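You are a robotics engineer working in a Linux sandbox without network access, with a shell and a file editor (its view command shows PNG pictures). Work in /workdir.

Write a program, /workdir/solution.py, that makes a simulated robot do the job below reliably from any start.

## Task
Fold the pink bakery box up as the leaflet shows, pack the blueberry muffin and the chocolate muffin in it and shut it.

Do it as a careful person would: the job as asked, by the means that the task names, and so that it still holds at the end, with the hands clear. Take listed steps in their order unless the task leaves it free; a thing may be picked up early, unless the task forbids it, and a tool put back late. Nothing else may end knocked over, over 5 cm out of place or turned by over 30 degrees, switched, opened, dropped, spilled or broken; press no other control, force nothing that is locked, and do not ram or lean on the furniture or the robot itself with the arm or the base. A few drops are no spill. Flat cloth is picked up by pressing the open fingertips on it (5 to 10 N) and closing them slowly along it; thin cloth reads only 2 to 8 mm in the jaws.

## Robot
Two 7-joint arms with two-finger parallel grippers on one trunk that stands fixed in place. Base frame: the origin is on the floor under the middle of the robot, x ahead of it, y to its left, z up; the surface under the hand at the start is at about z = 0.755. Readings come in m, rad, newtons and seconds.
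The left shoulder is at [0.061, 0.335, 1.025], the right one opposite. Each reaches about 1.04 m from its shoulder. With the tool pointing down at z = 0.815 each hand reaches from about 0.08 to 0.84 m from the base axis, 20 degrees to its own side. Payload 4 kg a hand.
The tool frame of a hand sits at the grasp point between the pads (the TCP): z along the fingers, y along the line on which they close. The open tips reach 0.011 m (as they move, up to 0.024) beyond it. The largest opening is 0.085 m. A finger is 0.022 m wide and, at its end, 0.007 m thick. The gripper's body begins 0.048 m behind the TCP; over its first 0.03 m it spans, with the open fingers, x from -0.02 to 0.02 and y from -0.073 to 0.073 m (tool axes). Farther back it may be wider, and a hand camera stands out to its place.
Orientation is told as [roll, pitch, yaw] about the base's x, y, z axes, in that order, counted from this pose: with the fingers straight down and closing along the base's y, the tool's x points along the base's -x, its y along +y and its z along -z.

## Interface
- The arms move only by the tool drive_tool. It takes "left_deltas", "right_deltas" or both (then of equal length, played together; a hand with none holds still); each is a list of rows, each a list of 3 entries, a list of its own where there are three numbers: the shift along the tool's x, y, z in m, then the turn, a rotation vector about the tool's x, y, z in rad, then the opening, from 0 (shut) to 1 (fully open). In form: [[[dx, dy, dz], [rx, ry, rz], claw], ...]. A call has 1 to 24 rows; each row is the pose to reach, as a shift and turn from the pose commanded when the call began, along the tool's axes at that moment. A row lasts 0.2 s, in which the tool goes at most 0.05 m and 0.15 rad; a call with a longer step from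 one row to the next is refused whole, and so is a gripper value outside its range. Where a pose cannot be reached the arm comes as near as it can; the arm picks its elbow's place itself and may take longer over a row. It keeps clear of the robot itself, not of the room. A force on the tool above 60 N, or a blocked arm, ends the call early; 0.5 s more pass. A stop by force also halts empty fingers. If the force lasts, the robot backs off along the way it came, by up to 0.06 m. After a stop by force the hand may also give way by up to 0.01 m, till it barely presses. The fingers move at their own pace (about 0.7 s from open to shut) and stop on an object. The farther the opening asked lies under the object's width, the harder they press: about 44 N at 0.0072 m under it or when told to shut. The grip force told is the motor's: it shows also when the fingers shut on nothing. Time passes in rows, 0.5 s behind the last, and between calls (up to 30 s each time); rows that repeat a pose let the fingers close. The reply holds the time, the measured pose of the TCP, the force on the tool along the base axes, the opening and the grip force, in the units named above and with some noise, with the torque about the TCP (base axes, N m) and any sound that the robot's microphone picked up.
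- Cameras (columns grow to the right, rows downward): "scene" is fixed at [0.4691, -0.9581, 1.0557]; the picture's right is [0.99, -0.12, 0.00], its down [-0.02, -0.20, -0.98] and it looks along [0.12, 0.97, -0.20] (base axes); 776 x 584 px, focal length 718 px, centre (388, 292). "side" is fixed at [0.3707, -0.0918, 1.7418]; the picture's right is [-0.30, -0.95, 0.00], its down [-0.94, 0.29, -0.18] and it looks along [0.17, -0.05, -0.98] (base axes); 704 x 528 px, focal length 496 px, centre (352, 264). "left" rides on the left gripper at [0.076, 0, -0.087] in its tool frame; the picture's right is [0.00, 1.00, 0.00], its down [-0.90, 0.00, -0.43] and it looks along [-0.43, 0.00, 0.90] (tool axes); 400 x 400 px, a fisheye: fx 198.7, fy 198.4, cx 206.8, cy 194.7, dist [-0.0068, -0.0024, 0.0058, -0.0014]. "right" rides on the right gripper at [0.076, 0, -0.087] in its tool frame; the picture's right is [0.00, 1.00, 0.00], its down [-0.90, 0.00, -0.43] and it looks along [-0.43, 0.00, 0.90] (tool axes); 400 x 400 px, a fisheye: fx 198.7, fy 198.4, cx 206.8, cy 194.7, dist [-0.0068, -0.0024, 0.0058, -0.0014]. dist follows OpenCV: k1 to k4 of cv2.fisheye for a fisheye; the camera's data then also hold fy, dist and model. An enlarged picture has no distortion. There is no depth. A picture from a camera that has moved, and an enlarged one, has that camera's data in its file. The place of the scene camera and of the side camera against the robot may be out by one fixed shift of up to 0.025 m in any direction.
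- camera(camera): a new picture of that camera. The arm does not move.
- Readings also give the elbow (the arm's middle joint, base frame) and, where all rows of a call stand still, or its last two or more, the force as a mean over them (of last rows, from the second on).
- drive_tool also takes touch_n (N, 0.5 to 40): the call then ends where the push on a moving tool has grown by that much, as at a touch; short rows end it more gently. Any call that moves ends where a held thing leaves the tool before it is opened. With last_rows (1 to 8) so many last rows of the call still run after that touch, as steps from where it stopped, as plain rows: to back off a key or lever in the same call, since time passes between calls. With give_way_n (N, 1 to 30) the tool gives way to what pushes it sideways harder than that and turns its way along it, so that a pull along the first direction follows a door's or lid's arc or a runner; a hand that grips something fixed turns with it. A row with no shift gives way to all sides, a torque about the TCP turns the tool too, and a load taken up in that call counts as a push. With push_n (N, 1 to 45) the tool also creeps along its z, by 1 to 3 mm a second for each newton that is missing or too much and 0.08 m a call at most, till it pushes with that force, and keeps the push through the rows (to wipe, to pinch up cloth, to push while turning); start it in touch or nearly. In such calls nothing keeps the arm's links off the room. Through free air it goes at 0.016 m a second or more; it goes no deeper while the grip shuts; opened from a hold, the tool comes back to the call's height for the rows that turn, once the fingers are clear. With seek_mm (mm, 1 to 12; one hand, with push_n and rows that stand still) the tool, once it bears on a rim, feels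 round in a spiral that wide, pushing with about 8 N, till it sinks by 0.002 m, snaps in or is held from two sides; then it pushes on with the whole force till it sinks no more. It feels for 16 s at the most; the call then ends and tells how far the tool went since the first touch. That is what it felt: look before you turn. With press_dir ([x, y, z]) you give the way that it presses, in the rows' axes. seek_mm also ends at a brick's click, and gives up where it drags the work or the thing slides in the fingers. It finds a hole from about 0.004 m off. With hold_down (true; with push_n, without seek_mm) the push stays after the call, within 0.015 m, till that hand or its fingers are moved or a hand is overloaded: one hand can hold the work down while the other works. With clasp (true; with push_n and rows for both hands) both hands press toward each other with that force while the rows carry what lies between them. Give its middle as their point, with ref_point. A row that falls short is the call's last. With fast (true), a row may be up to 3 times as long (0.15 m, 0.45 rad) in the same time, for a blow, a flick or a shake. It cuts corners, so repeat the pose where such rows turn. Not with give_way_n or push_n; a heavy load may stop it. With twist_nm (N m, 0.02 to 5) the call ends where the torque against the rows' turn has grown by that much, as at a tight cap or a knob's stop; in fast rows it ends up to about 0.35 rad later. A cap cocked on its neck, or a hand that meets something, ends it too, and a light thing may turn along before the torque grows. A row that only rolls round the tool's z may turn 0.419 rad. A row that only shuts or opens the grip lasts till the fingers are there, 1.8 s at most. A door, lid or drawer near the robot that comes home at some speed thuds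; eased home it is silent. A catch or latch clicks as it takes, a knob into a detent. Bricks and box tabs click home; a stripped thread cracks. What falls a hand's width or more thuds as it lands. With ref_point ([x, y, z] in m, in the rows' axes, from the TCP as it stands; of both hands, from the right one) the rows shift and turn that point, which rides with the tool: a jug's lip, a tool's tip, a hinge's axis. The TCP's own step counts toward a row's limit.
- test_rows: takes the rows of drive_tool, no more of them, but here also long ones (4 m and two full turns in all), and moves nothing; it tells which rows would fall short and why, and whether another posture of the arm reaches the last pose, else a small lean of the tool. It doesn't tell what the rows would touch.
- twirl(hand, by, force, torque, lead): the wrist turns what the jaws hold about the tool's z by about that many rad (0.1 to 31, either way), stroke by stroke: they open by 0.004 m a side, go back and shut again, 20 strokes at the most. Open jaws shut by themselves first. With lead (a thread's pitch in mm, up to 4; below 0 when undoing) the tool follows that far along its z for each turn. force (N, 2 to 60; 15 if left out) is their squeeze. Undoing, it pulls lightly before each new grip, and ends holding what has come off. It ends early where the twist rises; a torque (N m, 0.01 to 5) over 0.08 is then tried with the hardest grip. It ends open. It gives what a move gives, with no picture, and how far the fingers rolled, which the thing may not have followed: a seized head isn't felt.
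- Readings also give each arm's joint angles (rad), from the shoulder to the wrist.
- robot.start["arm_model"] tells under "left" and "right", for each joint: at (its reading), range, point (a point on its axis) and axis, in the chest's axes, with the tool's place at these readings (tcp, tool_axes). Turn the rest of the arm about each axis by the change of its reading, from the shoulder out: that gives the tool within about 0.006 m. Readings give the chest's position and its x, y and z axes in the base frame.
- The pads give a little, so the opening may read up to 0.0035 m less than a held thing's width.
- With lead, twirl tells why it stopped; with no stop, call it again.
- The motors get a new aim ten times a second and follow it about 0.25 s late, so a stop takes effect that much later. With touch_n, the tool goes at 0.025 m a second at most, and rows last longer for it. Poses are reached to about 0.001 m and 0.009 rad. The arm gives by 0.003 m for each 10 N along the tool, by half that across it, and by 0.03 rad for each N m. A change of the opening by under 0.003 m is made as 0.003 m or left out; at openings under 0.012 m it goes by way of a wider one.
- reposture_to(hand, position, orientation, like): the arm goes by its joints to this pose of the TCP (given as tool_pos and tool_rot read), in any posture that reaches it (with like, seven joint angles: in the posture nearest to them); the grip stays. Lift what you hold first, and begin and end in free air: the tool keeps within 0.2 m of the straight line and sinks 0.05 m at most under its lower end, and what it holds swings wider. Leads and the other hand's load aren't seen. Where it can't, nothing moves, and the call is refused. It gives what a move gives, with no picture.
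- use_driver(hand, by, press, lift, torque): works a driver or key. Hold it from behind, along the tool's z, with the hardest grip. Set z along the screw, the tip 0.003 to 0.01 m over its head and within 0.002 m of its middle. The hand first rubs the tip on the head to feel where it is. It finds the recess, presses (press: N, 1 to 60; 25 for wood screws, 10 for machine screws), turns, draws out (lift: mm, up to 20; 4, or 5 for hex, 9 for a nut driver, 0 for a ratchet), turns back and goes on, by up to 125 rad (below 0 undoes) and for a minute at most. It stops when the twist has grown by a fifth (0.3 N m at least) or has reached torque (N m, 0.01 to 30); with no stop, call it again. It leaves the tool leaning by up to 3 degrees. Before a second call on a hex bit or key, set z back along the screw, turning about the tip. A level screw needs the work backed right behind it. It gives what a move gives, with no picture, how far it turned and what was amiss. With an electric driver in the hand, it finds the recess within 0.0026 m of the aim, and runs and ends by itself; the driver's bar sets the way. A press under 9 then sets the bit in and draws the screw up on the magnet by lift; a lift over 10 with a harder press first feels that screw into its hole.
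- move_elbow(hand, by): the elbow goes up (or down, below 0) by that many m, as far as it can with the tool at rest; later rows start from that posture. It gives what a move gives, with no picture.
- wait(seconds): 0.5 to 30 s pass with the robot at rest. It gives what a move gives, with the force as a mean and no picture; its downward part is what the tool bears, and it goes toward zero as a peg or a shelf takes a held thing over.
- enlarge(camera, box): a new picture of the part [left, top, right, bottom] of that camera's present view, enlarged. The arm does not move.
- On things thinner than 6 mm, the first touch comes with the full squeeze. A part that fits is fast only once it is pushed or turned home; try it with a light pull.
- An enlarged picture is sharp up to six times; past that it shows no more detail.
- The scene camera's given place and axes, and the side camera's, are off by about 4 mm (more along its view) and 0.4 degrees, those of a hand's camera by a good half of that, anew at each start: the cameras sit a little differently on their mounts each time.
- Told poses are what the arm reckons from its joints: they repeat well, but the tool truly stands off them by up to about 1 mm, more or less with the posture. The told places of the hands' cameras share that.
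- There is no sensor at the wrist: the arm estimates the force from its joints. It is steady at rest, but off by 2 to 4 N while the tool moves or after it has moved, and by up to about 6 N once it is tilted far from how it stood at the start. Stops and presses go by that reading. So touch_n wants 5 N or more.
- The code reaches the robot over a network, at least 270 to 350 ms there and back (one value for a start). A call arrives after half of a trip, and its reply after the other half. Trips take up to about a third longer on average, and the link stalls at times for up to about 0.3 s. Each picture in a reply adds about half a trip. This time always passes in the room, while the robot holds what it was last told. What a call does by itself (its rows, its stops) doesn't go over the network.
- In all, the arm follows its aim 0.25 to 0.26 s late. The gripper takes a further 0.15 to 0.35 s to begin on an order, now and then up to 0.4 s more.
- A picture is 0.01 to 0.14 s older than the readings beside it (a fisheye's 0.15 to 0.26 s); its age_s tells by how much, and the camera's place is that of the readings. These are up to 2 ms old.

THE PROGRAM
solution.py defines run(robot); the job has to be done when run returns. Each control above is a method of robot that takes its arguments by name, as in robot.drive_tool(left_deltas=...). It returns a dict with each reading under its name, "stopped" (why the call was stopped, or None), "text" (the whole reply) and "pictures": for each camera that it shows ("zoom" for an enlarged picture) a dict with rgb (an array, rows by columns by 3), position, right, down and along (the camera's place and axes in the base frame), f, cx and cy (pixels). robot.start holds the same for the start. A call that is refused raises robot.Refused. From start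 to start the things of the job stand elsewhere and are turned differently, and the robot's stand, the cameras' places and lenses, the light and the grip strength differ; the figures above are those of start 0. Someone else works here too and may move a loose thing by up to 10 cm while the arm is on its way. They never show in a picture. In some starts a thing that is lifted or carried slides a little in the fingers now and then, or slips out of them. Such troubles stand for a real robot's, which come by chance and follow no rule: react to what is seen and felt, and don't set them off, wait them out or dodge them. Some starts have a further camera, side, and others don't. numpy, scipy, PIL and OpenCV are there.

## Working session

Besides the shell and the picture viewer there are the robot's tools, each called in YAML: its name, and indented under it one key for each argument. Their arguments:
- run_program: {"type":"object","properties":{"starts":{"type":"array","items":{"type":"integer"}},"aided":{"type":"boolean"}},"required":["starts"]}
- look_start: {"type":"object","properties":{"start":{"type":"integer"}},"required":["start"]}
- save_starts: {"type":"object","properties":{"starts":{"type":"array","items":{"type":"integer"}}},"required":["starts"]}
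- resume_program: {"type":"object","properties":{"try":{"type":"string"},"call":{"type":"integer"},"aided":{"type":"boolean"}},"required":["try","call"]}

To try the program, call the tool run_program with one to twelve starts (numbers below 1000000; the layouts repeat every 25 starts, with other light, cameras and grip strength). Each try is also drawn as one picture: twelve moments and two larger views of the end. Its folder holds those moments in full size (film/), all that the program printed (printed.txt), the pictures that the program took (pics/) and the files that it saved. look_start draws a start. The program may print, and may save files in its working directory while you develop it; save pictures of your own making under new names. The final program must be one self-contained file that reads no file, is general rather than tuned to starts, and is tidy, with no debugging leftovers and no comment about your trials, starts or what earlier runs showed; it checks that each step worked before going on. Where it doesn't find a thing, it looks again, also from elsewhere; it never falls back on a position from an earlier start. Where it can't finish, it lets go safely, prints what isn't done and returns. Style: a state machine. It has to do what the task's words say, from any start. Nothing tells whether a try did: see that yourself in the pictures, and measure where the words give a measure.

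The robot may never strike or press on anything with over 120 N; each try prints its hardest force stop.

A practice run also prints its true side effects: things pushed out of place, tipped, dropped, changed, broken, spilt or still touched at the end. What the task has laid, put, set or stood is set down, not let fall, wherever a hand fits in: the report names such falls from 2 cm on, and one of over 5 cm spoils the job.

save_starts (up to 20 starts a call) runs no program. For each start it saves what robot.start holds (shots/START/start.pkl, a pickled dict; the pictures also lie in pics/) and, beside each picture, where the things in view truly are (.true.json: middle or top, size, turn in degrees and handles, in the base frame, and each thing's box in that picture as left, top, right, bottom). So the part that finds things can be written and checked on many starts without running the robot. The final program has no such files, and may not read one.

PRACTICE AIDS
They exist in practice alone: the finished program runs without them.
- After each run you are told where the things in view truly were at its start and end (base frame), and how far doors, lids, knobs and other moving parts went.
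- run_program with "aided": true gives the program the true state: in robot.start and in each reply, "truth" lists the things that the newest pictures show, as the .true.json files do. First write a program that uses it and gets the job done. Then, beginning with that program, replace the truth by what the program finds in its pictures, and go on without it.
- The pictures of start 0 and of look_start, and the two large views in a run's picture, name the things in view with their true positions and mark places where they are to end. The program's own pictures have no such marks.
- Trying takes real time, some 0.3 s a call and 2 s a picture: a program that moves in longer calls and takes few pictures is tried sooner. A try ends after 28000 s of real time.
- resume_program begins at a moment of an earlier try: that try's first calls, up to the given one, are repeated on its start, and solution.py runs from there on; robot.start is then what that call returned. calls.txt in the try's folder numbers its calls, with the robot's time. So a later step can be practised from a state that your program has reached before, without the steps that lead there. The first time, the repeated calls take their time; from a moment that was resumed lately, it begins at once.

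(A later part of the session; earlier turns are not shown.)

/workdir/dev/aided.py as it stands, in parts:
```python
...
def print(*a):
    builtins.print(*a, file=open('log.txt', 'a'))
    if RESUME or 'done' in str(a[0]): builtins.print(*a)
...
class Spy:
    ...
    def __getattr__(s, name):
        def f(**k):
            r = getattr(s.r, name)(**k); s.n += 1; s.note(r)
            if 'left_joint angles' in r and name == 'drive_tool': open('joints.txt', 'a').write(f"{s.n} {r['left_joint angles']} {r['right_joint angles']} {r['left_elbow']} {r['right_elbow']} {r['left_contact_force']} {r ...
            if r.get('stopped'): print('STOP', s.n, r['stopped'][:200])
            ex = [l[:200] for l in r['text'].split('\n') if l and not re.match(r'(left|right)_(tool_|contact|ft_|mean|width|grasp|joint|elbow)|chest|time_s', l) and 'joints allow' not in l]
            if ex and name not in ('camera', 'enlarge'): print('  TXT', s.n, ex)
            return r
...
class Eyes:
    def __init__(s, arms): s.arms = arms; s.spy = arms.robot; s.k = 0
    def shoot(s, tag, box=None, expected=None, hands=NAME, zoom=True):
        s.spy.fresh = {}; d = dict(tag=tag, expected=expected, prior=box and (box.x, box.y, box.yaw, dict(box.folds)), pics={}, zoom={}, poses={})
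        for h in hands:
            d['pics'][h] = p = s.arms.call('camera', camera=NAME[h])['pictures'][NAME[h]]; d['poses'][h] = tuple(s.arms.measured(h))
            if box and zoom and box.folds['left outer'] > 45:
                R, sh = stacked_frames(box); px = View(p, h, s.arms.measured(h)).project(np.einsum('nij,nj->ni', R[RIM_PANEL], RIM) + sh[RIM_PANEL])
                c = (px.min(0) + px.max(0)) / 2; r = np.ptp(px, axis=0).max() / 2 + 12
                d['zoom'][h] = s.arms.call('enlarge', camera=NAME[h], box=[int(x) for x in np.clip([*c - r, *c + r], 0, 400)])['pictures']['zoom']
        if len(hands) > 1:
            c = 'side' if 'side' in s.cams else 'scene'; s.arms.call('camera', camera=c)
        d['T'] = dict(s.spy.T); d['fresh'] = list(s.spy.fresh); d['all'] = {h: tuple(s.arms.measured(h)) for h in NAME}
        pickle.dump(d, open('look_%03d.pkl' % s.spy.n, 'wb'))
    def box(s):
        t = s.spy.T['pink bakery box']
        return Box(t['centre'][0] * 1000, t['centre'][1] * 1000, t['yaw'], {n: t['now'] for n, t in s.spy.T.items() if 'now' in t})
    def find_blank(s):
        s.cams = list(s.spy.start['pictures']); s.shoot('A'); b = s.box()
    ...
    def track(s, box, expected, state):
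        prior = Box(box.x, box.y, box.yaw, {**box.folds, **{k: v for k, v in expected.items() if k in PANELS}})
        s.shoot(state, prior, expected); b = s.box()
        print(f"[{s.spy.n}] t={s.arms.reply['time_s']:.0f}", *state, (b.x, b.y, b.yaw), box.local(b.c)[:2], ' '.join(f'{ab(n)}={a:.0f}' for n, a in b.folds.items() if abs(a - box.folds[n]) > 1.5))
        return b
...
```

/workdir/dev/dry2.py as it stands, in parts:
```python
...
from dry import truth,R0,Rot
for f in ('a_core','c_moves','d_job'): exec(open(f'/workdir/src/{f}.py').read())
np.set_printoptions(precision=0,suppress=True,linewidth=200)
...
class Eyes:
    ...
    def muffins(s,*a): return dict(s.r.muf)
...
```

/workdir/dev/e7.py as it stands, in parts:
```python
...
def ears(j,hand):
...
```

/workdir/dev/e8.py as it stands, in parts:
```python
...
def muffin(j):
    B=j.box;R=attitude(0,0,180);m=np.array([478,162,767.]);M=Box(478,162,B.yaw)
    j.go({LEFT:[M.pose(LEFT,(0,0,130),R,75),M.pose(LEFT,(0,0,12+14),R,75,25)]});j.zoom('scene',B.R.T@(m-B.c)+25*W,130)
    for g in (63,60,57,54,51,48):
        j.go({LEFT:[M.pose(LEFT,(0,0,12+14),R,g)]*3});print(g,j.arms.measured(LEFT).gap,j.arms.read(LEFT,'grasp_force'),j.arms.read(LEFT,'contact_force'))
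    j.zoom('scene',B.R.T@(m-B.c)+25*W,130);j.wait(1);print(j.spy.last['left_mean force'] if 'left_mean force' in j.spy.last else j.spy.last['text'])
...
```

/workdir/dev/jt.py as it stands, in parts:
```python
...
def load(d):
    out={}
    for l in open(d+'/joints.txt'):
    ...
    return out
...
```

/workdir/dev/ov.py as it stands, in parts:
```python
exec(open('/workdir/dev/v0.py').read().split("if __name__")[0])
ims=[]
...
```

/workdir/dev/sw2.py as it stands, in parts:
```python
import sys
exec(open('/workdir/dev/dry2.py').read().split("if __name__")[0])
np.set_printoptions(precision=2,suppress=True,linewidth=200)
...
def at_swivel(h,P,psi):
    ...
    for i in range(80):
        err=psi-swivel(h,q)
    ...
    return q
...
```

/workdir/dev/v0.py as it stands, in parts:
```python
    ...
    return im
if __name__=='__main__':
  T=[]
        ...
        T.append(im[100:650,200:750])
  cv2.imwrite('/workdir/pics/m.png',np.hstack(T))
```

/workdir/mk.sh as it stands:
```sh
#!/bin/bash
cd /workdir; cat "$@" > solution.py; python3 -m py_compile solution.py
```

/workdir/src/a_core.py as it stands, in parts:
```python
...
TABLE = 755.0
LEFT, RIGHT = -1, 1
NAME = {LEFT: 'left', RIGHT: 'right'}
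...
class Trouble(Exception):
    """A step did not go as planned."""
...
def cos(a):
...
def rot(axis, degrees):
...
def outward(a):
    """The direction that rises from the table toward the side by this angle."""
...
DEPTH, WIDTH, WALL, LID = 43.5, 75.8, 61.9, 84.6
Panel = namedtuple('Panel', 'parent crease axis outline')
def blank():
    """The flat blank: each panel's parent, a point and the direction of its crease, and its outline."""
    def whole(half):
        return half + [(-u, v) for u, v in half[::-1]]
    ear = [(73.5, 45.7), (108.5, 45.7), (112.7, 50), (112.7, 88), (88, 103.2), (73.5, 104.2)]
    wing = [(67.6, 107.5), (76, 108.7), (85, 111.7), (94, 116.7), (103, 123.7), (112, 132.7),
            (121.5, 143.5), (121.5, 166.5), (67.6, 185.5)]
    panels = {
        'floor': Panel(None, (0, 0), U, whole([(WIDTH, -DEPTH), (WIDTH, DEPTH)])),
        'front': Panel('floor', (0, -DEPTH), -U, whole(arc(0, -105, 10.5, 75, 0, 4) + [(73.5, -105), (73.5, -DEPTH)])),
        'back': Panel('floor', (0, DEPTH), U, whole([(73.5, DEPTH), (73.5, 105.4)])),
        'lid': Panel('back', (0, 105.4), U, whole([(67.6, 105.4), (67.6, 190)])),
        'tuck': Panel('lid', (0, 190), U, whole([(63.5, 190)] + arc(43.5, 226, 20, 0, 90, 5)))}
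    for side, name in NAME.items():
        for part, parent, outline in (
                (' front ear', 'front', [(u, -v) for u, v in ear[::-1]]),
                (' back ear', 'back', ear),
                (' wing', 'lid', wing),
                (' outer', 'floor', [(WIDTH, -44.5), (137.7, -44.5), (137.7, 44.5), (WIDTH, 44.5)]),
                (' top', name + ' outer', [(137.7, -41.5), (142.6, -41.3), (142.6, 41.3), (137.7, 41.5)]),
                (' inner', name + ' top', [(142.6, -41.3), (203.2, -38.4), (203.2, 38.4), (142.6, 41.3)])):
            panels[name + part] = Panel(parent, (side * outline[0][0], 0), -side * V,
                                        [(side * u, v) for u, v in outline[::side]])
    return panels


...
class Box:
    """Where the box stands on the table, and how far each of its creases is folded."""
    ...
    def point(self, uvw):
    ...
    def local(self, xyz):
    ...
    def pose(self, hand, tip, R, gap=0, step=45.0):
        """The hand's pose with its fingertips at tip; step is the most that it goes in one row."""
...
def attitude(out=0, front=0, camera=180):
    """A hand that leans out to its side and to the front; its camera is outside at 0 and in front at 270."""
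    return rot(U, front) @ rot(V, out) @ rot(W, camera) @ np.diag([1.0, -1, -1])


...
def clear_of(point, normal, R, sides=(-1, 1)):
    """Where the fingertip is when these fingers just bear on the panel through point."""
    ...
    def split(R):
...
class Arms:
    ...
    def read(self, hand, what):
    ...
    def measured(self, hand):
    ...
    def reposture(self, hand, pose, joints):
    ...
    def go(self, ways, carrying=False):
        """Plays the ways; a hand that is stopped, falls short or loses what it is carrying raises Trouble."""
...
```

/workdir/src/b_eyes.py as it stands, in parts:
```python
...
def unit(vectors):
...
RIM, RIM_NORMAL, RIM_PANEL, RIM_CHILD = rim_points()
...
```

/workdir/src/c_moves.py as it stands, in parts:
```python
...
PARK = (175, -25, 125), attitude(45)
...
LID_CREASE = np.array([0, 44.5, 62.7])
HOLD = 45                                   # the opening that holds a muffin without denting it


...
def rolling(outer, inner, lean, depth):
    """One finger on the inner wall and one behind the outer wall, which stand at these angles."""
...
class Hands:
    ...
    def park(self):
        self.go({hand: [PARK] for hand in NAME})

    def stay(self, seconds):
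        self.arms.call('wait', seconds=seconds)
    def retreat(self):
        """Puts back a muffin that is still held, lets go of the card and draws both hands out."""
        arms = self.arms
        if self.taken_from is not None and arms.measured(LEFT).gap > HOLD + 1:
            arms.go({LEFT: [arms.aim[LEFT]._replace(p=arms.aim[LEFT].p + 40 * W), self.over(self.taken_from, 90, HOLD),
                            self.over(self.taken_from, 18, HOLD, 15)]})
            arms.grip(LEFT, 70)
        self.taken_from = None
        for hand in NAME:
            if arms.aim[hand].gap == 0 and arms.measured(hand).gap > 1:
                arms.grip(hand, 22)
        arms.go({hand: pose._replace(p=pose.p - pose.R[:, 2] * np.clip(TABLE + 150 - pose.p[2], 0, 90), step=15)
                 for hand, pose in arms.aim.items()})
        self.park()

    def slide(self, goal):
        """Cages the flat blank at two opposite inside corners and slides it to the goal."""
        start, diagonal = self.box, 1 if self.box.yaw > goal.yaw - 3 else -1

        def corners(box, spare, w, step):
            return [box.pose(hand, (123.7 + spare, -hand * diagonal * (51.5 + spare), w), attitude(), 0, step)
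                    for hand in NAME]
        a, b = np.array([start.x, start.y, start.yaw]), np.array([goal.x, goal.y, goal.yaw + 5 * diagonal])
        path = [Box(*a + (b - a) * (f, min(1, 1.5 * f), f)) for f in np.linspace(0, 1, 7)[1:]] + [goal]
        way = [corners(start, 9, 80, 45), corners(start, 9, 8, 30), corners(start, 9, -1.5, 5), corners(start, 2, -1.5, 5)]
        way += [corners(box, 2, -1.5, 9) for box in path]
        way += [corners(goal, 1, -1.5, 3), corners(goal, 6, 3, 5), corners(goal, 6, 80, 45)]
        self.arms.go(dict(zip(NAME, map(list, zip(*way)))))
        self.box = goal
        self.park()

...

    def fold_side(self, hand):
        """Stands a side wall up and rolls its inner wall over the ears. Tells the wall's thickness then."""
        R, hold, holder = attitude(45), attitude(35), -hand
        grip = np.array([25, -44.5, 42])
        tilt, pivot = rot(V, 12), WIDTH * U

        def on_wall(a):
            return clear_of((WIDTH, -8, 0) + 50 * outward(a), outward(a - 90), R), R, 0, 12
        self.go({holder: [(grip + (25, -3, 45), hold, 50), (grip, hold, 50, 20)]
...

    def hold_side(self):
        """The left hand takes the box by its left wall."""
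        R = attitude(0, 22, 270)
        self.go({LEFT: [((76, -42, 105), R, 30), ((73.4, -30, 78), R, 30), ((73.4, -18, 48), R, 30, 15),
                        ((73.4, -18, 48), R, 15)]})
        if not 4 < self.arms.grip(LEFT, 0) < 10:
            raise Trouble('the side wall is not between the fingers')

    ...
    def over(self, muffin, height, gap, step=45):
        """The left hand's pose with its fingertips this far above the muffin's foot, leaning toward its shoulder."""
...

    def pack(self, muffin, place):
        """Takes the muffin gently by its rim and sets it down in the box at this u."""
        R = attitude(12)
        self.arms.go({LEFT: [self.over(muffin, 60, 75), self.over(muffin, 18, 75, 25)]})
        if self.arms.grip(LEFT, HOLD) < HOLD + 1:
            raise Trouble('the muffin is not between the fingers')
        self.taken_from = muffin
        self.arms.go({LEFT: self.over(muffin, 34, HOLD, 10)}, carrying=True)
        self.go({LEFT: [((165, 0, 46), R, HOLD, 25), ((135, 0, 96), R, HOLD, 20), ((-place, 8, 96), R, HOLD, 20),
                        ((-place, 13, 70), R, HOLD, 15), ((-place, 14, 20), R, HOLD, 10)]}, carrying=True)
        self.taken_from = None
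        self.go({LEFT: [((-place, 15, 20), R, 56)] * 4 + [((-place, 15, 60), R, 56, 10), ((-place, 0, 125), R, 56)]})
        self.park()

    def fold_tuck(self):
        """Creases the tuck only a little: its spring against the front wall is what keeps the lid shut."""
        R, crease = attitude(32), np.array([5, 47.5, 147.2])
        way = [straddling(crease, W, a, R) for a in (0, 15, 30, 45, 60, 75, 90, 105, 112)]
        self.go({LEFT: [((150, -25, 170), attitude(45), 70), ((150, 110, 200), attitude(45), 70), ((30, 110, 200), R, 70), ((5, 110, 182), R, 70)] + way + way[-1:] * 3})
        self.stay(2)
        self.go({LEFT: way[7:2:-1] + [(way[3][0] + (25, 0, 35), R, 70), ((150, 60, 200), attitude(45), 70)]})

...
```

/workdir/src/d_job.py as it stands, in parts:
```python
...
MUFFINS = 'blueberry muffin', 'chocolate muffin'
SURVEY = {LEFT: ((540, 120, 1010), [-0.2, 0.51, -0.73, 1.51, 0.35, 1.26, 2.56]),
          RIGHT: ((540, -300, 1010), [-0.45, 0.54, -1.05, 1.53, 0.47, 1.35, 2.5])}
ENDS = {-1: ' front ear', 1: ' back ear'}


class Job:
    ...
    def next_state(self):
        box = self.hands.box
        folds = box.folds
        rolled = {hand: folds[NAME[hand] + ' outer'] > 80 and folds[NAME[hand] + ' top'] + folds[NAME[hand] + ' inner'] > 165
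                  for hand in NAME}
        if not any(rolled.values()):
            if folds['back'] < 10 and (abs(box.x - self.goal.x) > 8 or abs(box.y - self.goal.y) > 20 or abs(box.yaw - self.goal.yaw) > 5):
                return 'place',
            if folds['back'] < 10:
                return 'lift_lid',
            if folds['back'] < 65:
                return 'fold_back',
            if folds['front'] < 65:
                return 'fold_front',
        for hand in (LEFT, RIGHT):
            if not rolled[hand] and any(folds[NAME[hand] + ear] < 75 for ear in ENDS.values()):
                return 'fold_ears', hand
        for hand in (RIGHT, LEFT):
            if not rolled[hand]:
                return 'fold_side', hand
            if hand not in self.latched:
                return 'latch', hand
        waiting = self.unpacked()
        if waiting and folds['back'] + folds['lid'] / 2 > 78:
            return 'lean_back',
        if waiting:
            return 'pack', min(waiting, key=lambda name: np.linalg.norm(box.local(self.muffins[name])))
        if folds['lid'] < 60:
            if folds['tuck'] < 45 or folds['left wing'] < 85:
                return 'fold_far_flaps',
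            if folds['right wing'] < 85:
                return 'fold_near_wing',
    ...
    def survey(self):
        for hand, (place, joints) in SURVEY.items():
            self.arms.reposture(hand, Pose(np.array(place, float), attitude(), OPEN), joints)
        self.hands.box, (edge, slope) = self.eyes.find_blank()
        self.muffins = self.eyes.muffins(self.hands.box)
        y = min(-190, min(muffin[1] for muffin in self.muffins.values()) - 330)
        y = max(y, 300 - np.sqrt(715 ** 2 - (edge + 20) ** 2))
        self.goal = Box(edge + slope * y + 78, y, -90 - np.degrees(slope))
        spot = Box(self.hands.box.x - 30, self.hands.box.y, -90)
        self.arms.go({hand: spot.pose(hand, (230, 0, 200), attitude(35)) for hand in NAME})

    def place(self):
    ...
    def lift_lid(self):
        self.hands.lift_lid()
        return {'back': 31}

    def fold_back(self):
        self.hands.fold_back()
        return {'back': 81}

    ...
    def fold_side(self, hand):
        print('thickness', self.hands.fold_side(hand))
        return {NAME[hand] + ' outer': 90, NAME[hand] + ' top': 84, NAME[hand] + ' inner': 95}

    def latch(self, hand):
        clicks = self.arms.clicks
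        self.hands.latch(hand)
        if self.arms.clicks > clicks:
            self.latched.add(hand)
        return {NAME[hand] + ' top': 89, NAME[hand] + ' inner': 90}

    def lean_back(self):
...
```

resume_program:
  try: "043_start23"
  call: 128
  aided: true

```text
start 23: the program ran to its end; ended at 365 s after 16 calls; force stops 0; side effects: muffin blueberry broken; picture: runs/047_start23/film.png
truly, at the start (base frame, m): pink bakery box middle [0.493, -0.063, 0.756], turned -52.0 degrees; blueberry muffin middle [0.498, 0.259, 0.787], turned 73.0 degrees; pink bakery box inside top [0.496, -0.06, 0.757], turned -52.0 degrees; chocolate muffin middle [0.594, 0.23, 0.787], turned 113.0 degrees; pink bakery box right front ear middle [0.493, -0.18, 0.756], turned to -0.0 degrees (shut 90.0, open 0.0); pink bakery box right outer wall middle [0.559, -0.147, 0.756], turned to -0.0 degrees (shut 90.0, open 0.0); pink bakery box right wall top middle [0.58, -0.173, 0.756], turned to -0.0 degrees (shut 90.0, open 0.0); pink bakery box right inner wall middle [0.6, -0.199, 0.756], turned to -0.0 degrees (shut 90.0, open 0.0); pink bakery box front wall middle [0.435, -0.108, 0.756], turned to 0.0 degrees (shut 90.0, open 0.0); pink bakery box right back ear middle [0.607, -0.09, 0.756], turned to 0.0 degrees (shut 90.0, open 0.0); muffin board middle [0.546, 0.244, 0.761], turned -107.0 degrees; pink bakery box back wall middle [0.552, -0.016, 0.756], turned to -0.0 degrees (shut 90.0, open 0.0); pink bakery box left front ear middle [0.379, -0.035, 0.756], turned to -0.0 degrees (shut 90.0, open 0.0); pink bakery box right lid wing middle [0.665, -0.042, 0.756], turned to 0.0 degrees (shut 90.0, open 0.0); pink bakery box left lid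 wing middle [0.554, 0.1, 0.756], turned to 0.0 degrees (shut 90.0, open 0.0); pink bakery box left outer wall middle [0.427, 0.022, 0.756], turned to -0.0 degrees (shut 90.0, open 0.0)
truly, at the end (base frame, m): pink bakery box middle [0.475, -0.188, 0.756], turned -92.0 degrees; blueberry muffin middle [0.501, 0.257, 0.787], turned 72.0 degrees; pink bakery box inside top [0.479, -0.188, 0.757], turned -92.0 degrees; chocolate muffin middle [0.481, -0.217, 0.777], turned 37.0 degrees; muffin board middle [0.546, 0.244, 0.761], turned -107.0 degrees; pink bakery box right wall top middle [0.472, -0.262, 0.818], turned to 89.2 degrees (shut 90.0, open 0.0); pink bakery box right lid wing middle [0.554, -0.281, 0.853], turned to -0.2 degrees (shut 90.0, open 0.0); pink bakery box right outer wall middle [0.472, -0.264, 0.787], turned to 89.5 degrees (shut 90.0, open 0.0); pink bakery box right front ear middle [0.447, -0.261, 0.785], turned to 89.3 degrees (shut 90.0, open 0.0); pink bakery box right inner wall middle [0.472, -0.259, 0.788], turned to 90.1 degrees (shut 90.0, open 0.0); pink bakery box right back ear middle [0.51, -0.263, 0.79], turned to 89.2 degrees (shut 90.0, open 0.0); pink bakery box front wall middle [0.43, -0.187, 0.787], turned to 88.7 degrees (shut 90.0, open 0.0); pink bakery box lid middle [0.557, -0.19, 0.853], turned to 3.0 degrees (shut 90.0, open 0.0); pink bakery box tuck flap middle [0.581, -0.191, 0.919], turned to 1.0 degrees (shut 90.0, open 0.0); pink bakery box back wall middle [0.53, -0.19, 0.785], turned to 66.7 degrees (shut 90.0, open 0.0); pink bakery box left wall top middle [0.477, -0.114, 0.818], turned to 88.4 degrees (shut 90.0, open 0.0)
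truly, parts that move: pink bakery box right front ear turns from 90 (shut) to 0 (open) degrees: -0 at the start, -27.7 to 156.5 on the way, 89.3 at the end; pink bakery box right outer wall turns from 90 (shut) to 0 (open) degrees: -0 at the start, -0 to 90.4 on the way, 89.5 at the end; pink bakery box right wall top turns from 90 (shut) to 0 (open) degrees: -0 at the start, -0 to 89.3 on the way, 89.2 at the end; pink bakery box right inner wall turns from 90 (shut) to 0 (open) degrees: -0 at the start, -0 to 106.6 on the way, 90.1 at the end; pink bakery box front wall turns from 90 (shut) to 0 (open) degrees: 0 at the start, 0 to 149.5 on the way, 88.7 at the end; pink bakery box right back ear turns from 90 (shut) to 0 (open) degrees: 0 at the start, -9.6 to 147 on the way, 89.2 at the end; pink bakery box back wall turns from 90 (shut) to 0 (open) degrees: -0 at the start, -0 to 142.7 on the way, 66.7 at the end; pink bakery box left front ear turns from 90 (shut) to 0 (open) degrees: -0 at the start, -27.7 to 156 on the way, 89.3 at the end
[498. 259. 767.]
57 56.8 0.1 [-0.5  0.4  0.8]
54 53.5 0.0 [-0.5  0.4  0.8]
51 51.2 0.5 [-0.9  0.4  1.6]
48 47.5 3.4 [-0.9  0.6  2.9]
45 45.9 4.9 [-1.3  0.6  4.2]
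STOP 136 stopped in row 4 (left hand): the held thing left the tool; the commanded pose is now the measured one
  TXT 136 ['stopped in row 4 (left hand): the held thing left the tool; the commanded pose is now the measured one']
STOP 137 stopped in row 1 (left hand): the held thing left the tool; the commanded pose is now the measured one
  TXT 137 ['stopped in row 1 (left hand): the held thing left the tool; the commanded pose is now the measured one']
STOP 138 stopped in row 1 (left hand): the held thing left the tool; the commanded pose is now the measured one
  TXT 138 ['stopped in row 1 (left hand): the held thing left the tool; the commanded pose is now the measured one']
42 42.9 1.9 [-1.7 -0.3  0.1]
STOP 140 stopped in row 4 (left hand): the held thing left the tool; the commanded pose is now the measured one
  TXT 140 ['stopped in row 4 (left hand): the held thing left the tool; the commanded pose is now the measured one']
STOP 141 stopped in row 1 (left hand): the held thing left the tool; the commanded pose is now the measured one
  TXT 141 ['stopped in row 1 (left hand): the held thing left the tool; the commanded pose is now the measured one']
39 39.6 3.3 [-1.1 -0.9  1.2]
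```

```bash
cd /workdir && cat > /tmp/q.py <<'EOF'
exec(open('/workdir/dev/sw2.py').read().split("\nif __name__")[0])
for h,p in (('left',(540,120,1010)),('right',(540,-300,1010))):
    print(h,at_swivel(h,(np.array(p)/1000,attitude()),55))
for g in ((412,-190,-90),(412,-280,-93),(555,-200,-90)):
  for hand in NAME:
    P=Box(*g).pose(hand,*PARK); print(g,hand,at_swivel(NAME[hand],(P.p/1000,P.R),58))
EOF
python3 /tmp/q.py; grep -n "drag" dev/e*.py | head
```

```text
left [-0.14  0.85 -1.28  1.22  0.8   1.6   2.17]
right [-0.59  0.8  -1.36  1.38  0.78  1.55  2.45]
(412, -190, -90) -1 [-0.48  1.01 -1.33  2.14  1.    0.32  0.22]
(412, -190, -90) 1 [-1.4   1.06 -1.26  1.88  0.26  1.07  1.68]
(412, -280, -93) -1 [-0.22  1.04 -1.28  1.96  1.03  0.36  0.15]
(412, -280, -93) 1 [-1.51  1.09 -1.22  1.72  0.27  1.25  1.79]
(555, -200, -90) -1 [-0.38  1.1  -1.21  1.67  0.47  0.57  0.89]
(555, -200, -90) 1 [-1.07  1.14 -1.15  1.42  0.22  1.23  1.67]
dev/e2.py:14:    b.go(left=B.tip((-30,5,-6),RL),n=3);angles(b,'drag')
dev/e4.py:2:def drag(j):
dev/e4.py:13:    j.box=T;j.truth('drag',update=True)
dev/e6.py:3:def drag(j):
dev/e6.py:12:    j.box=T;j.truth('drag',update=True)
dev/e6.py:43:def run(robot): stages(robot,[drag,prelift,hold,back])
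```

```bash
cd /workdir && python3 - <<'EOF'
import re
p='src/c_moves.py'; s=open(p).read()
s=s.replace('''HOLD = 45                                   # the opening that holds a muffin without denting it
''','''ELBOWS_OUT = {LEFT: [-0.35, 1.05, -1.28, 1.95, 0.9, 0.4, 0.35], RIGHT: [-1.35, 1.08, -1.22, 1.7, 0.25, 1.15, 1.7]}
FRONT_GRIP = np.array([25, -44.5, 42]), attitude(35)
''')
s=s.replace('''        self.go({hand: [PARK] for hand in NAME})

''','''        """Parks both hands, with the elbows out so that the wrists can turn freely."""
        self.go({hand: [PARK] for hand in NAME})
        for hand, joints in ELBOWS_OUT.items():
            now = self.arms.read(hand, 'joint angles')
            if abs(now[2] - joints[2]) > 0.2 or now[5] < 0:
                self.arms.reposture(hand, self.box.pose(hand, *PARK), joints)

''',1)
s=s.replace('''    def slide(self, goal):''','''    def pull_free(self, end, shift):
        """Holds the board down at this end and drags the blank out from under it by this shift."""
        start, goal, R = self.box, Box(self.box.x + shift[0], self.box.y + shift[1], self.box.yaw), attitude(8)

        def on_board(w, step=45):
            return end.pose(LEFT, (0, 0, w), attitude(), 70, step)

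        def on_floor(box, w, step=45):
            return box.pose(RIGHT, (40, 5, w), R, 50, step)
        self.arms.go({LEFT: [on_board(110), on_board(20, 25), on_board(10, 5)],
                      RIGHT: [on_floor(start, 110), on_floor(start, 10, 25), on_floor(start, -1, 5), on_floor(goal, -1, 8),
                              on_floor(goal, 10, 5)]})
        self.arms.go({LEFT: [on_board(20, 5), on_board(130)], RIGHT: [on_floor(goal, 20), on_floor(goal, 130)]})
        self.box = goal
        self.survey()

    def survey(self):
        """Takes both hands high up on either side of the flat blank."""
        spot = Box(self.box.x - 30, self.box.y, -90)
        self.arms.go({hand: spot.pose(hand, (230, 0, 200), attitude(35)) for hand in NAME})

    def slide(self, goal):''',1)
a=s.index('    def fold_side(self, hand):'); b=s.index('    def hold_side(self):')
s=s[:a]+'''    def hold_front(self, holder, meanwhile):
        """One hand takes the box by its front wall, while the other goes to this pose."""
        grip, R = FRONT_GRIP
        self.go({holder: [(grip + (25, -3, 45), R, 50), (grip, R, 50, 20)] + [(grip, R, gap) for gap in (30, 15, 0, 0, 0)],
                 -holder: [meanwhile]})
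        if not 0.3 < self.arms.measured(holder).gap < 4:
            raise Trouble('the front wall is not between the fingers')

    def fold_side(self, hand):
        """Tilts the box to get under a side wall, stands that up and rolls its inner wall over the ears."""
        R, holder, (grip, hold) = attitude(45), -hand, FRONT_GRIP
        tilt, pivot = rot(V, 12), WIDTH * U

        def on_wall(a):
            return clear_of((WIDTH, -8, 0) + 50 * outward(a), outward(a - 90), R), R, 0, 12
        self.hold_front(holder, ((228, -8, 60), R))
        self.go({holder: [(grip + 4 * W, hold, 0, 3)]})
        self.go({holder: [(pivot + tilt @ (grip + 8 * W - pivot), tilt @ hold, 0, 10)], hand: [((225, -8, 16), R)]})
        self.go({hand: [((178, -8, 16), R, 0, 20)]})
        self.go({holder: [(grip, hold, 0, 5)]})
        self.go({hand: [on_wall(a) for a in (45, 60, 75, 91)]})
        self.stay(4)
        way = [rolling(*pose) for pose in (
            (50, 0, 45, 35), (62, 30, 45, 38), (72, 50, 45, 40), (82, 70, 42, 42), (90, 90, 36, 42),
            (90, 110, 28, 42), (90, 125, 16, 44), (90, 138, 5, 46), (90, 146, -3, 46))]
        low = way[-1][0][2]
        for gap, lean, rise in ((26, -2, 0.5), (21, -1, 1), (16, 0, 1.5), (11, 0, 2), (6, 0, 2.5), (0, 0, 2.5)):
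            way += [((76.6 - max(gap, 6) / 2, -4, low + rise), attitude(lean, 8, 270), gap, 15)] * 2
        self.go({hand: [on_wall(70), on_wall(50), ((190, -4, 70), attitude(45, 4, 225), 50)] + way + way[-2:]})
        self.arms.grip(hand, 20)
        self.seat(hand)

    def seat(self, hand):
        """Wipes the inner wall's tab into its slot, presses on the wall's top to click it home, and lets go."""
        astride, R, (grip, hold) = attitude(0, 8, 270), attitude(8, 5, 270), FRONT_GRIP
        self.go({hand: [((73.4, -2, 15), astride, 20, 15), ((83.5, -2, 15), astride, 20, 4), ((83.5, -2, 6), astride, 20, 3),
                        ((73.4, -2, 6), astride, 20, 5), ((73.4, -8, 76), astride, 20, 20)]
                 + [((71.5, -6, 76), R, 0)] * 3 + [((71.5, -6, 68), R, 0, 8)] + [((71.5, -6, 60), R, 0, 3)] * 2
                 + [((71.5, -6, 70), R, 0, 5), ((82, -10, 110), R), ((150, -20, 125), attitude(25, 4, 250))]})
        self.arms.grip(-hand, 40)
        self.go({-hand: [(grip + (30, 0, 50), hold, 40, 25)]})
        self.park()

    def latch(self, hand):
        """Seats a side wall that is rolled but has not clicked."""
        astride = attitude(0, 8, 270)
        self.hold_front(-hand, ((150, -20, 125), attitude(25, 4, 250), 28))
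        self.go({hand: [((75, -12, 100), astride, 28), ((73.4, -8, 76), astride, 28), ((73.4, -6, 45), astride, 28, 15)]})
        self.seat(hand)

'''+s[b:]
a=s.index('    def pack(self, muffin, place):'); b=s.index('    def fold_tuck(self):')
s=s[:a]+'''    def squeeze(self):
        """Closes the left hand step by step until it holds a muffin with about 4 N, which leaves no dent."""
        gap, force = 55, 0
        while force < 2.8:
            gap -= 3.1 if force < 0.4 else max(3.1, (4.2 - force) / 0.9)
            if gap < 38:
                raise Trouble('the muffin is not between the fingers')
            self.arms.grip(LEFT, gap)
            force = self.arms.read(LEFT, 'grasp_force')
        return gap

    def pack(self, muffin, place):
        """Takes the muffin gently by its rim, carries it low and sets it down in the box at this u."""
        R, self.taken_from = attitude(12), muffin
        self.arms.go({LEFT: [self.over(muffin, 60, 75), self.over(muffin, 18, 75, 25)]})
        gap = self.squeeze()
        self.arms.go({LEFT: self.over(muffin, 34, gap, 10)}, carrying=True)
        self.go({LEFT: [((165, 0, 46), R, gap, 25), ((135, 0, 96), R, gap, 20), ((-place, 8, 96), R, gap, 20),
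                        ((-place, 13, 70), R, gap, 15), ((-place, 14, 20), R, gap, 10)]}, carrying=True)
        self.taken_from = None
        self.go({LEFT: [((-place, 15, 20), R, 56)] * 4 + [((-place, 15, 60), R, 56, 10), ((-place, 0, 125), R, 56)]})
        self.park()

'''+s[b:]
a=s.index('        if self.taken_from is not None and arms'); b=s.index('        self.taken_from = None\n        for hand')
s=s[:a]+'''        if self.taken_from is not None:
            held = arms.aim[LEFT]
            if arms.read(LEFT, 'grasp_force') > 1.5 and held.p[2] > self.over(self.taken_from, 24, held.gap).p[2]:
                arms.go({LEFT: [held._replace(p=np.r_[held.p[:2], TABLE + 110]), self.over(self.taken_from, 90, held.gap),
                                self.over(self.taken_from, 18, held.gap, 15)]})
            arms.grip(LEFT, 60)
'''+s[b:]
open(p,'w').write(s)

p='src/d_job.py'; s=open(p).read()
s=s.replace('''SURVEY = {LEFT: ((540, 120, 1010), [-0.2, 0.51, -0.73, 1.51, 0.35, 1.26, 2.56]),
          RIGHT: ((540, -300, 1010), [-0.45, 0.54, -1.05, 1.53, 0.47, 1.35, 2.5])}
ENDS = {-1: ' front ear', 1: ' back ear'}
''','''SURVEY = {LEFT: ((540, 120, 1010), [-0.14, 0.85, -1.28, 1.22, 0.8, 1.6, 2.17]),
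          RIGHT: ((540, -300, 1010), [-0.59, 0.8, -1.36, 1.38, 0.78, 1.55, 2.45])}
ENDS = {-1: ' front ear', 1: ' back ear'}
BOARD = 110, 55                             # half the length and width of the board that the muffins stand on


def board_under(muffins):
    """The board, whose u runs along the row of muffins toward the robot's right."""
    a, b = sorted(muffins.values(), key=lambda muffin: -muffin[1])
    return Box(*(a + b)[:2] / 2, np.degrees(np.arctan2(b[1] - a[1], b[0] - a[0])))


def clearance(box, board):
    """How far the flat blank lies from the board; below 0 where the board lies on it."""
    beyond = np.abs(board.local(box.point(RIM))[:, :2]) - BOARD
    return (np.linalg.norm(np.maximum(beyond, 0), axis=1) + np.minimum(beyond.max(1), 0)).min()
''')
s=s.replace('''        if not any(rolled.values()):
''','''        if not any(rolled.values()):
            if folds['back'] < 10 and not self.attempts['place',] and clearance(box, board_under(self.muffins)) < 0:
                return 'pull_free',
''')
s=s.replace('''        spot = Box(self.hands.box.x - 30, self.hands.box.y, -90)
        self.arms.go({hand: spot.pose(hand, (230, 0, 200), attitude(35)) for hand in NAME})
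''','''        self.hands.survey()

    def pull_free(self):
        box, board = self.hands.box, board_under(self.muffins)
        away, distance = unit(box.c - board.c)[:2], 20
        while clearance(Box(*box.c[:2] + distance * away, box.yaw), board) < 20:
            distance += 5
        end = max((board.point((u, 0, 0)) for u in (-88, 88)), key=lambda point: np.linalg.norm(point - box.c))
        self.hands.pull_free(Box(*end[:2], board.yaw), distance * away)
''')
s=s.replace('''        print('thickness', self.hands.fold_side(hand))
        return {NAME[hand] + ' outer': 90, NAME[hand] + ' top': 84, NAME[hand] + ' inner': 95}

    def latch(self, hand):
        clicks = self.arms.clicks
        self.hands.latch(hand)
        if self.arms.clicks > clicks:
            self.latched.add(hand)
        return {NAME[hand] + ' top': 89, NAME[hand] + ' inner': 90}
''','''        return self.listen(self.hands.fold_side, hand)

    def latch(self, hand):
        return self.listen(self.hands.latch, hand)

    def listen(self, move, hand):
        """Plays a move that ends with a side wall's tab clicking home."""
        clicks = self.arms.clicks
        move(hand)
        if self.arms.clicks > clicks:
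            self.latched.add(hand)
        return {'front': 90, **{NAME[hand] + part: 90 for part in (' outer', ' top', ' inner', *ENDS.values())}}
''')
s=s.replace("if waiting and folds['back'] + folds['lid'] / 2 > 78:","if waiting and folds['back'] + folds['lid'] / 2 > 70:")
open(p,'w').write(s)
EOF
sed -i 's/\.047 if .pack. in names/.047 if "pack" in names/' dev/dry2.py
python3 - <<'EOF'
s=open('/workdir/dev/dry2.py').read()
s=s.replace("for f in ('a_core','c_moves','d_job')","for f in ('a_core','b_eyes','c_moves','d_job')")
s=s.replace("        return r\n    def note","            r[h+'_joint angles']=list(s.q[h]) if s.deep else ELBOWS_OUT[LEFT if h=='left' else RIGHT]\n            r[h+'_grasp_force']=4.\n        return r\n    def note")
open('/workdir/dev/dry2.py','w').write(s)
EOF
./mk.sh src/a_core.py src/b_eyes.py src/c_moves.py src/d_job.py dev/aided.py; python3 dev/dry2.py
```

```text
0 goal 457 -294 calls 114 t 424 None {'far left': (-3, (('pack', 'chocolate muffin'), 9)), 'muffin': (21, (('fold_ears', -1), 25, 2))}
1 goal 408 -190 calls 114 t 426 None {}
2 goal 459 -265 calls 118 t 436 None {'far left': (19, (('pack', 'blueberry muffin'), 9)), 'muffin': (17, (('pull_free',), 2, 11))}
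3 goal 454 -228 calls 114 t 423 None {'muffin': (23, (('fold_ears', -1), 25, 2))}
4 goal 412 -233 calls 114 t 425 None {'muffin': (22, (('fold_ears', -1), 25, 2))}
5 goal 460 -190 calls 114 t 425 None {'muffin': (24, (('fold_ears', -1), 25, 2))}
6 goal 456 -190 calls 114 t 425 None {}
7 goal 556 -214 calls 114 t 425 None {'far left': (-4, (('fold_far_flaps',), 21)), 'muffin': (22, (('fold_ears', -1), 25, 1)), 'far right': (12, (('fold_back',), 9))}
8 goal 410 -190 calls 114 t 426 None {}
9 goal 460 -190 calls 115 t 428 None {'muffin': (27, (('fold_ears', -1), 26, 1))}
10 goal 410 -190 calls 114 t 425 None {}
11 goal 408 -190 calls 114 t 423 None {}
12 goal 410 -190 calls 114 t 425 None {'muffin': (28, (('fold_ears', -1), 25, 2))}
13 goal 407 -300 calls 114 t 423 None {'far left': (18, (('pack', 'blueberry muffin'), 9)), 'muffin': (24, (('fold_ears', -1), 25, 1))}
14 goal 408 -196 calls 117 t 434 None {'muffin': (17, (('pull_free',), 2, 11))}
15 goal 459 -190 calls 114 t 427 None {}
16 goal 408 -190 calls 117 t 434 None {'muffin': (17, (('pull_free',), 2, 10))}
17 goal 410 -249 calls 114 t 424 None {'muffin': (22, (('fold_ears', -1), 25, 2))}
18 goal 412 -190 calls 118 t 436 None {'muffin': (17, (('pull_free',), 2, 13))}
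19 goal 458 -208 calls 114 t 422 None {'muffin': (23, (('fold_ears', -1), 25, 2))}
20 goal 412 -190 calls 114 t 424 None {}
21 goal 458 -227 calls 114 t 424 None {'muffin': (23, (('fold_ears', -1), 25, 1))}
22 goal 410 -190 calls 114 t 424 None {'muffin': (28, (('fold_ears', -1), 25, 2))}
23 goal 461 -190 calls 114 t 427 None {}
24 goal 411 -245 calls 114 t 424 None {'muffin': (23, (('fold_ears', -1), 25, 2))}
```

```bash
cd /workdir && cat > dev/v1.py <<'EOF'
exec(open('/workdir/dev/v0.py').read().split("\nif __name__")[0])
def looks(run): return [(int(f[-7:-4]),pickle.load(open(f,'rb'))) for f in sorted(glob.glob(f'/workdir/runs/{run}/look_*.pkl'))]
def true_box(T):
    t=T['pink bakery box']; b=Box(t['centre'][0]*1000,t['centre'][1]*1000,t['yaw'],{n:x['now'] for n,x in T.items() if 'now' in x}); return b
if __name__=='__main__':
    L=looks(sys.argv[1]); ims=[]
    for n,d in L:
        for h in d['pics']:
            im=np.ascontiguousarray(d['pics'][h]['rgb'][:300,50:350,::-1]); cv2.putText(im,f'{n} {d["tag"][0]}',(3,15),0,.5,(255,255,255),1); ims.append(im)
    while len(ims)%6: ims.append(ims[0]*0)
    cv2.imwrite('/workdir/pics/m.png',np.vstack([np.hstack(ims[i:i+6]) for i in range(0,len(ims),6)]))
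EOF
python3 dev/v1.py 043_start13
```

```text
(no output)
```

View /workdir/pics/m.png

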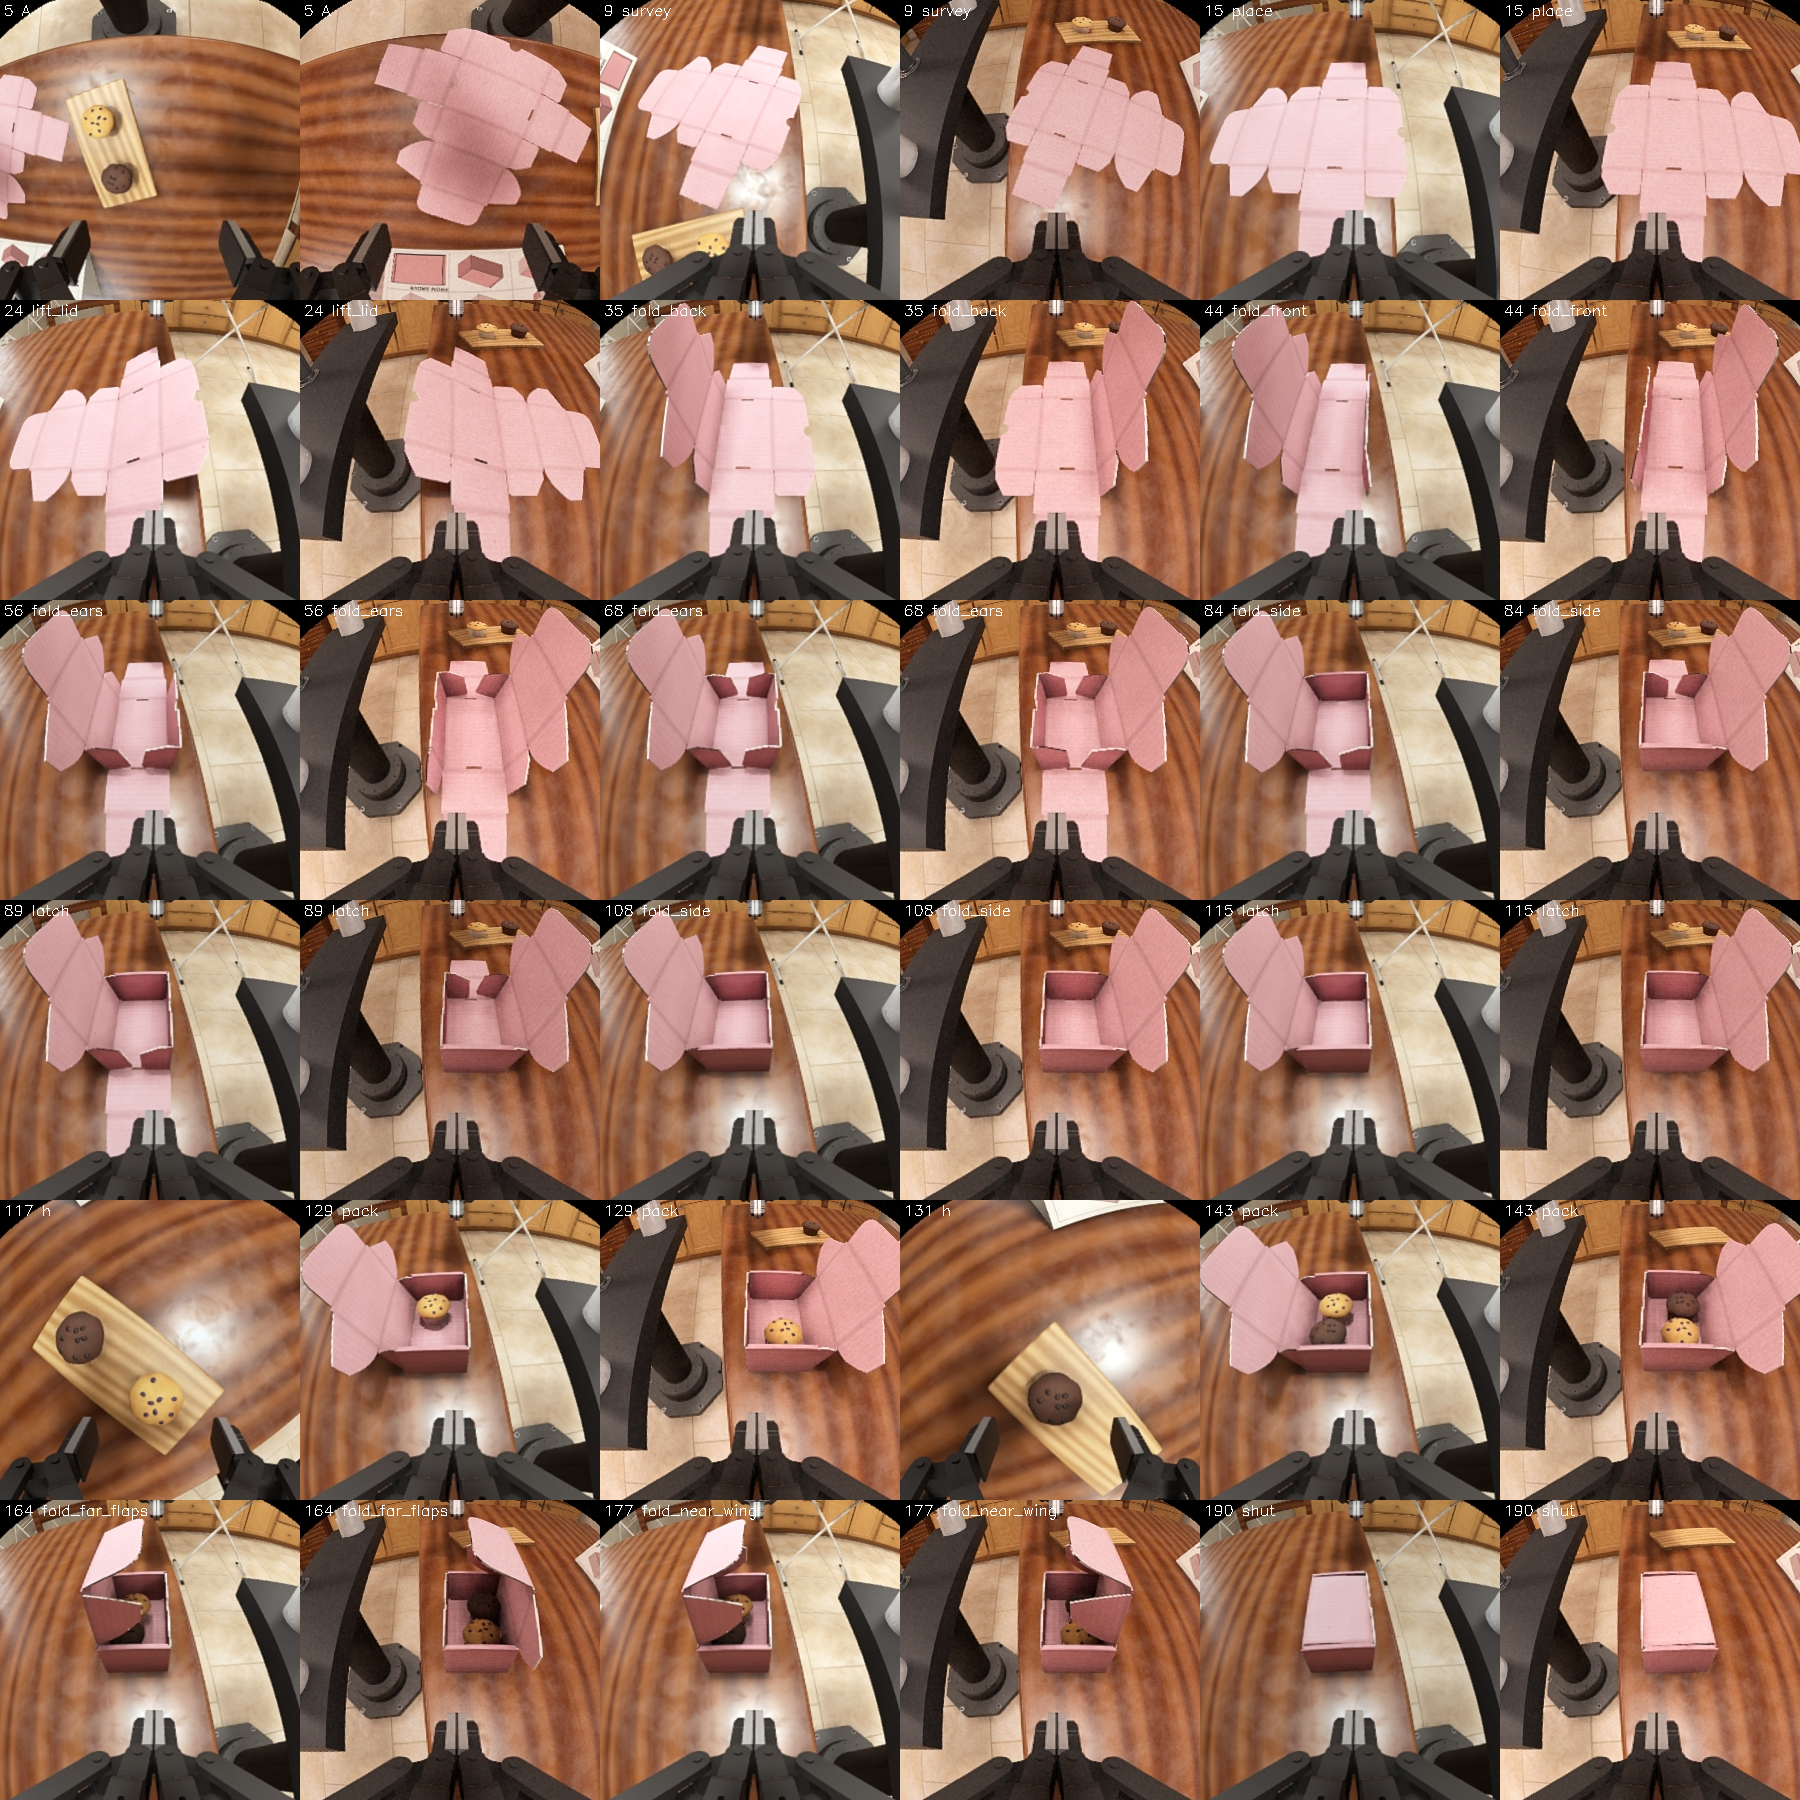

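```bash
cd /workdir && python3 - <<'EOF'
p='src/a_core.py'; s=open(p).read()
s=s.replace("'floor': Panel(None, (0, 0), U,","'floor': Panel(None, (0, DEPTH), -U,")
open(p,'w').write(s)
p='dev/aided.py'; s=open(p).read()
s=s.replace("def shoot(s, tag, box=None, expected=None, hands=NAME, zoom=True)","def shoot(s, tag, box=None, expected=None, hands=NAME, zoom=False)")
s=s.replace("""        return Box(t['centre'][0] * 1000, t['centre'][1] * 1000, t['yaw'], {n: t['now'] for n, t in s.spy.T.items() if 'now' in t})
""","""        tilt = t.get('tilt', 0); c = np.array(t['centre']) * 1000 - rot(W, t['yaw']) @ V * DEPTH * (1 - cos(tilt))
        return Box(c[0], c[1], t['yaw'], {'floor': tilt, **{n: t['now'] for n, t in s.spy.T.items() if 'now' in t}})
""")
s=s.replace("""*state, (b.x, b.y, b.yaw),""","""*state, np.array([b.x, b.y, b.yaw]),""")
s=s.replace("""            if r.get('stopped'): print(""","""            if name == 'reposture_to' and s.n > 3: print('   reposture', s.n, k['hand'], r[k['hand'] + '_joint angles'])
            if r.get('stopped'): print(""")
open(p,'w').write(s)
p='src/d_job.py'; s=open(p).read()
s=s.replace("return {'back': 31}","return {'floor': 31, 'back': 31}").replace("return {'back': 81}","return {'floor': 0, 'back': 81}")
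open(p,'w').write(s)
EOF
python3 -c "
import pickle
d=pickle.load(open('/workdir/runs/043_start13/look_024.pkl','rb'));print(d['T']['pink bakery box'],d['T']['lid'],d['T']['back'],d['T']['front'])"
./mk.sh src/a_core.py src/b_eyes.py src/c_moves.py src/d_job.py dev/aided.py
```

```text
{'name': 'pink bakery box', 'centre': [0.419, -0.301, 0.778], 'size': [0.151, 0.087, 0.002], 'yaw': -93.0, 'tilt': 31, 'foot_top_z': [0.755, 0.801]} {'name': 'pink bakery box lid', 'centre': [0.561, -0.308, 0.756], 'moves': 'turns', 'axis': [-0.05, -1.0, 0.0], 'pivot': [0.518, -0.306, 0.756], 'now': 0.0, 'shut_open': [90.0, 0.0]} {'name': 'pink bakery box back wall', 'centre': [0.487, -0.304, 0.756], 'moves': 'turns', 'axis': [-0.05, -1.0, 0.0], 'pivot': [0.456, -0.303, 0.756], 'now': 30.8, 'shut_open': [90.0, 0.0]} {'name': 'pink bakery box front wall', 'centre': [0.356, -0.298, 0.817], 'moves': 'turns', 'axis': [0.05, 1.0, 0.0], 'pivot': [0.382, -0.299, 0.801], 'now': 1.3, 'shut_open': [90.0, 0.0]}
```

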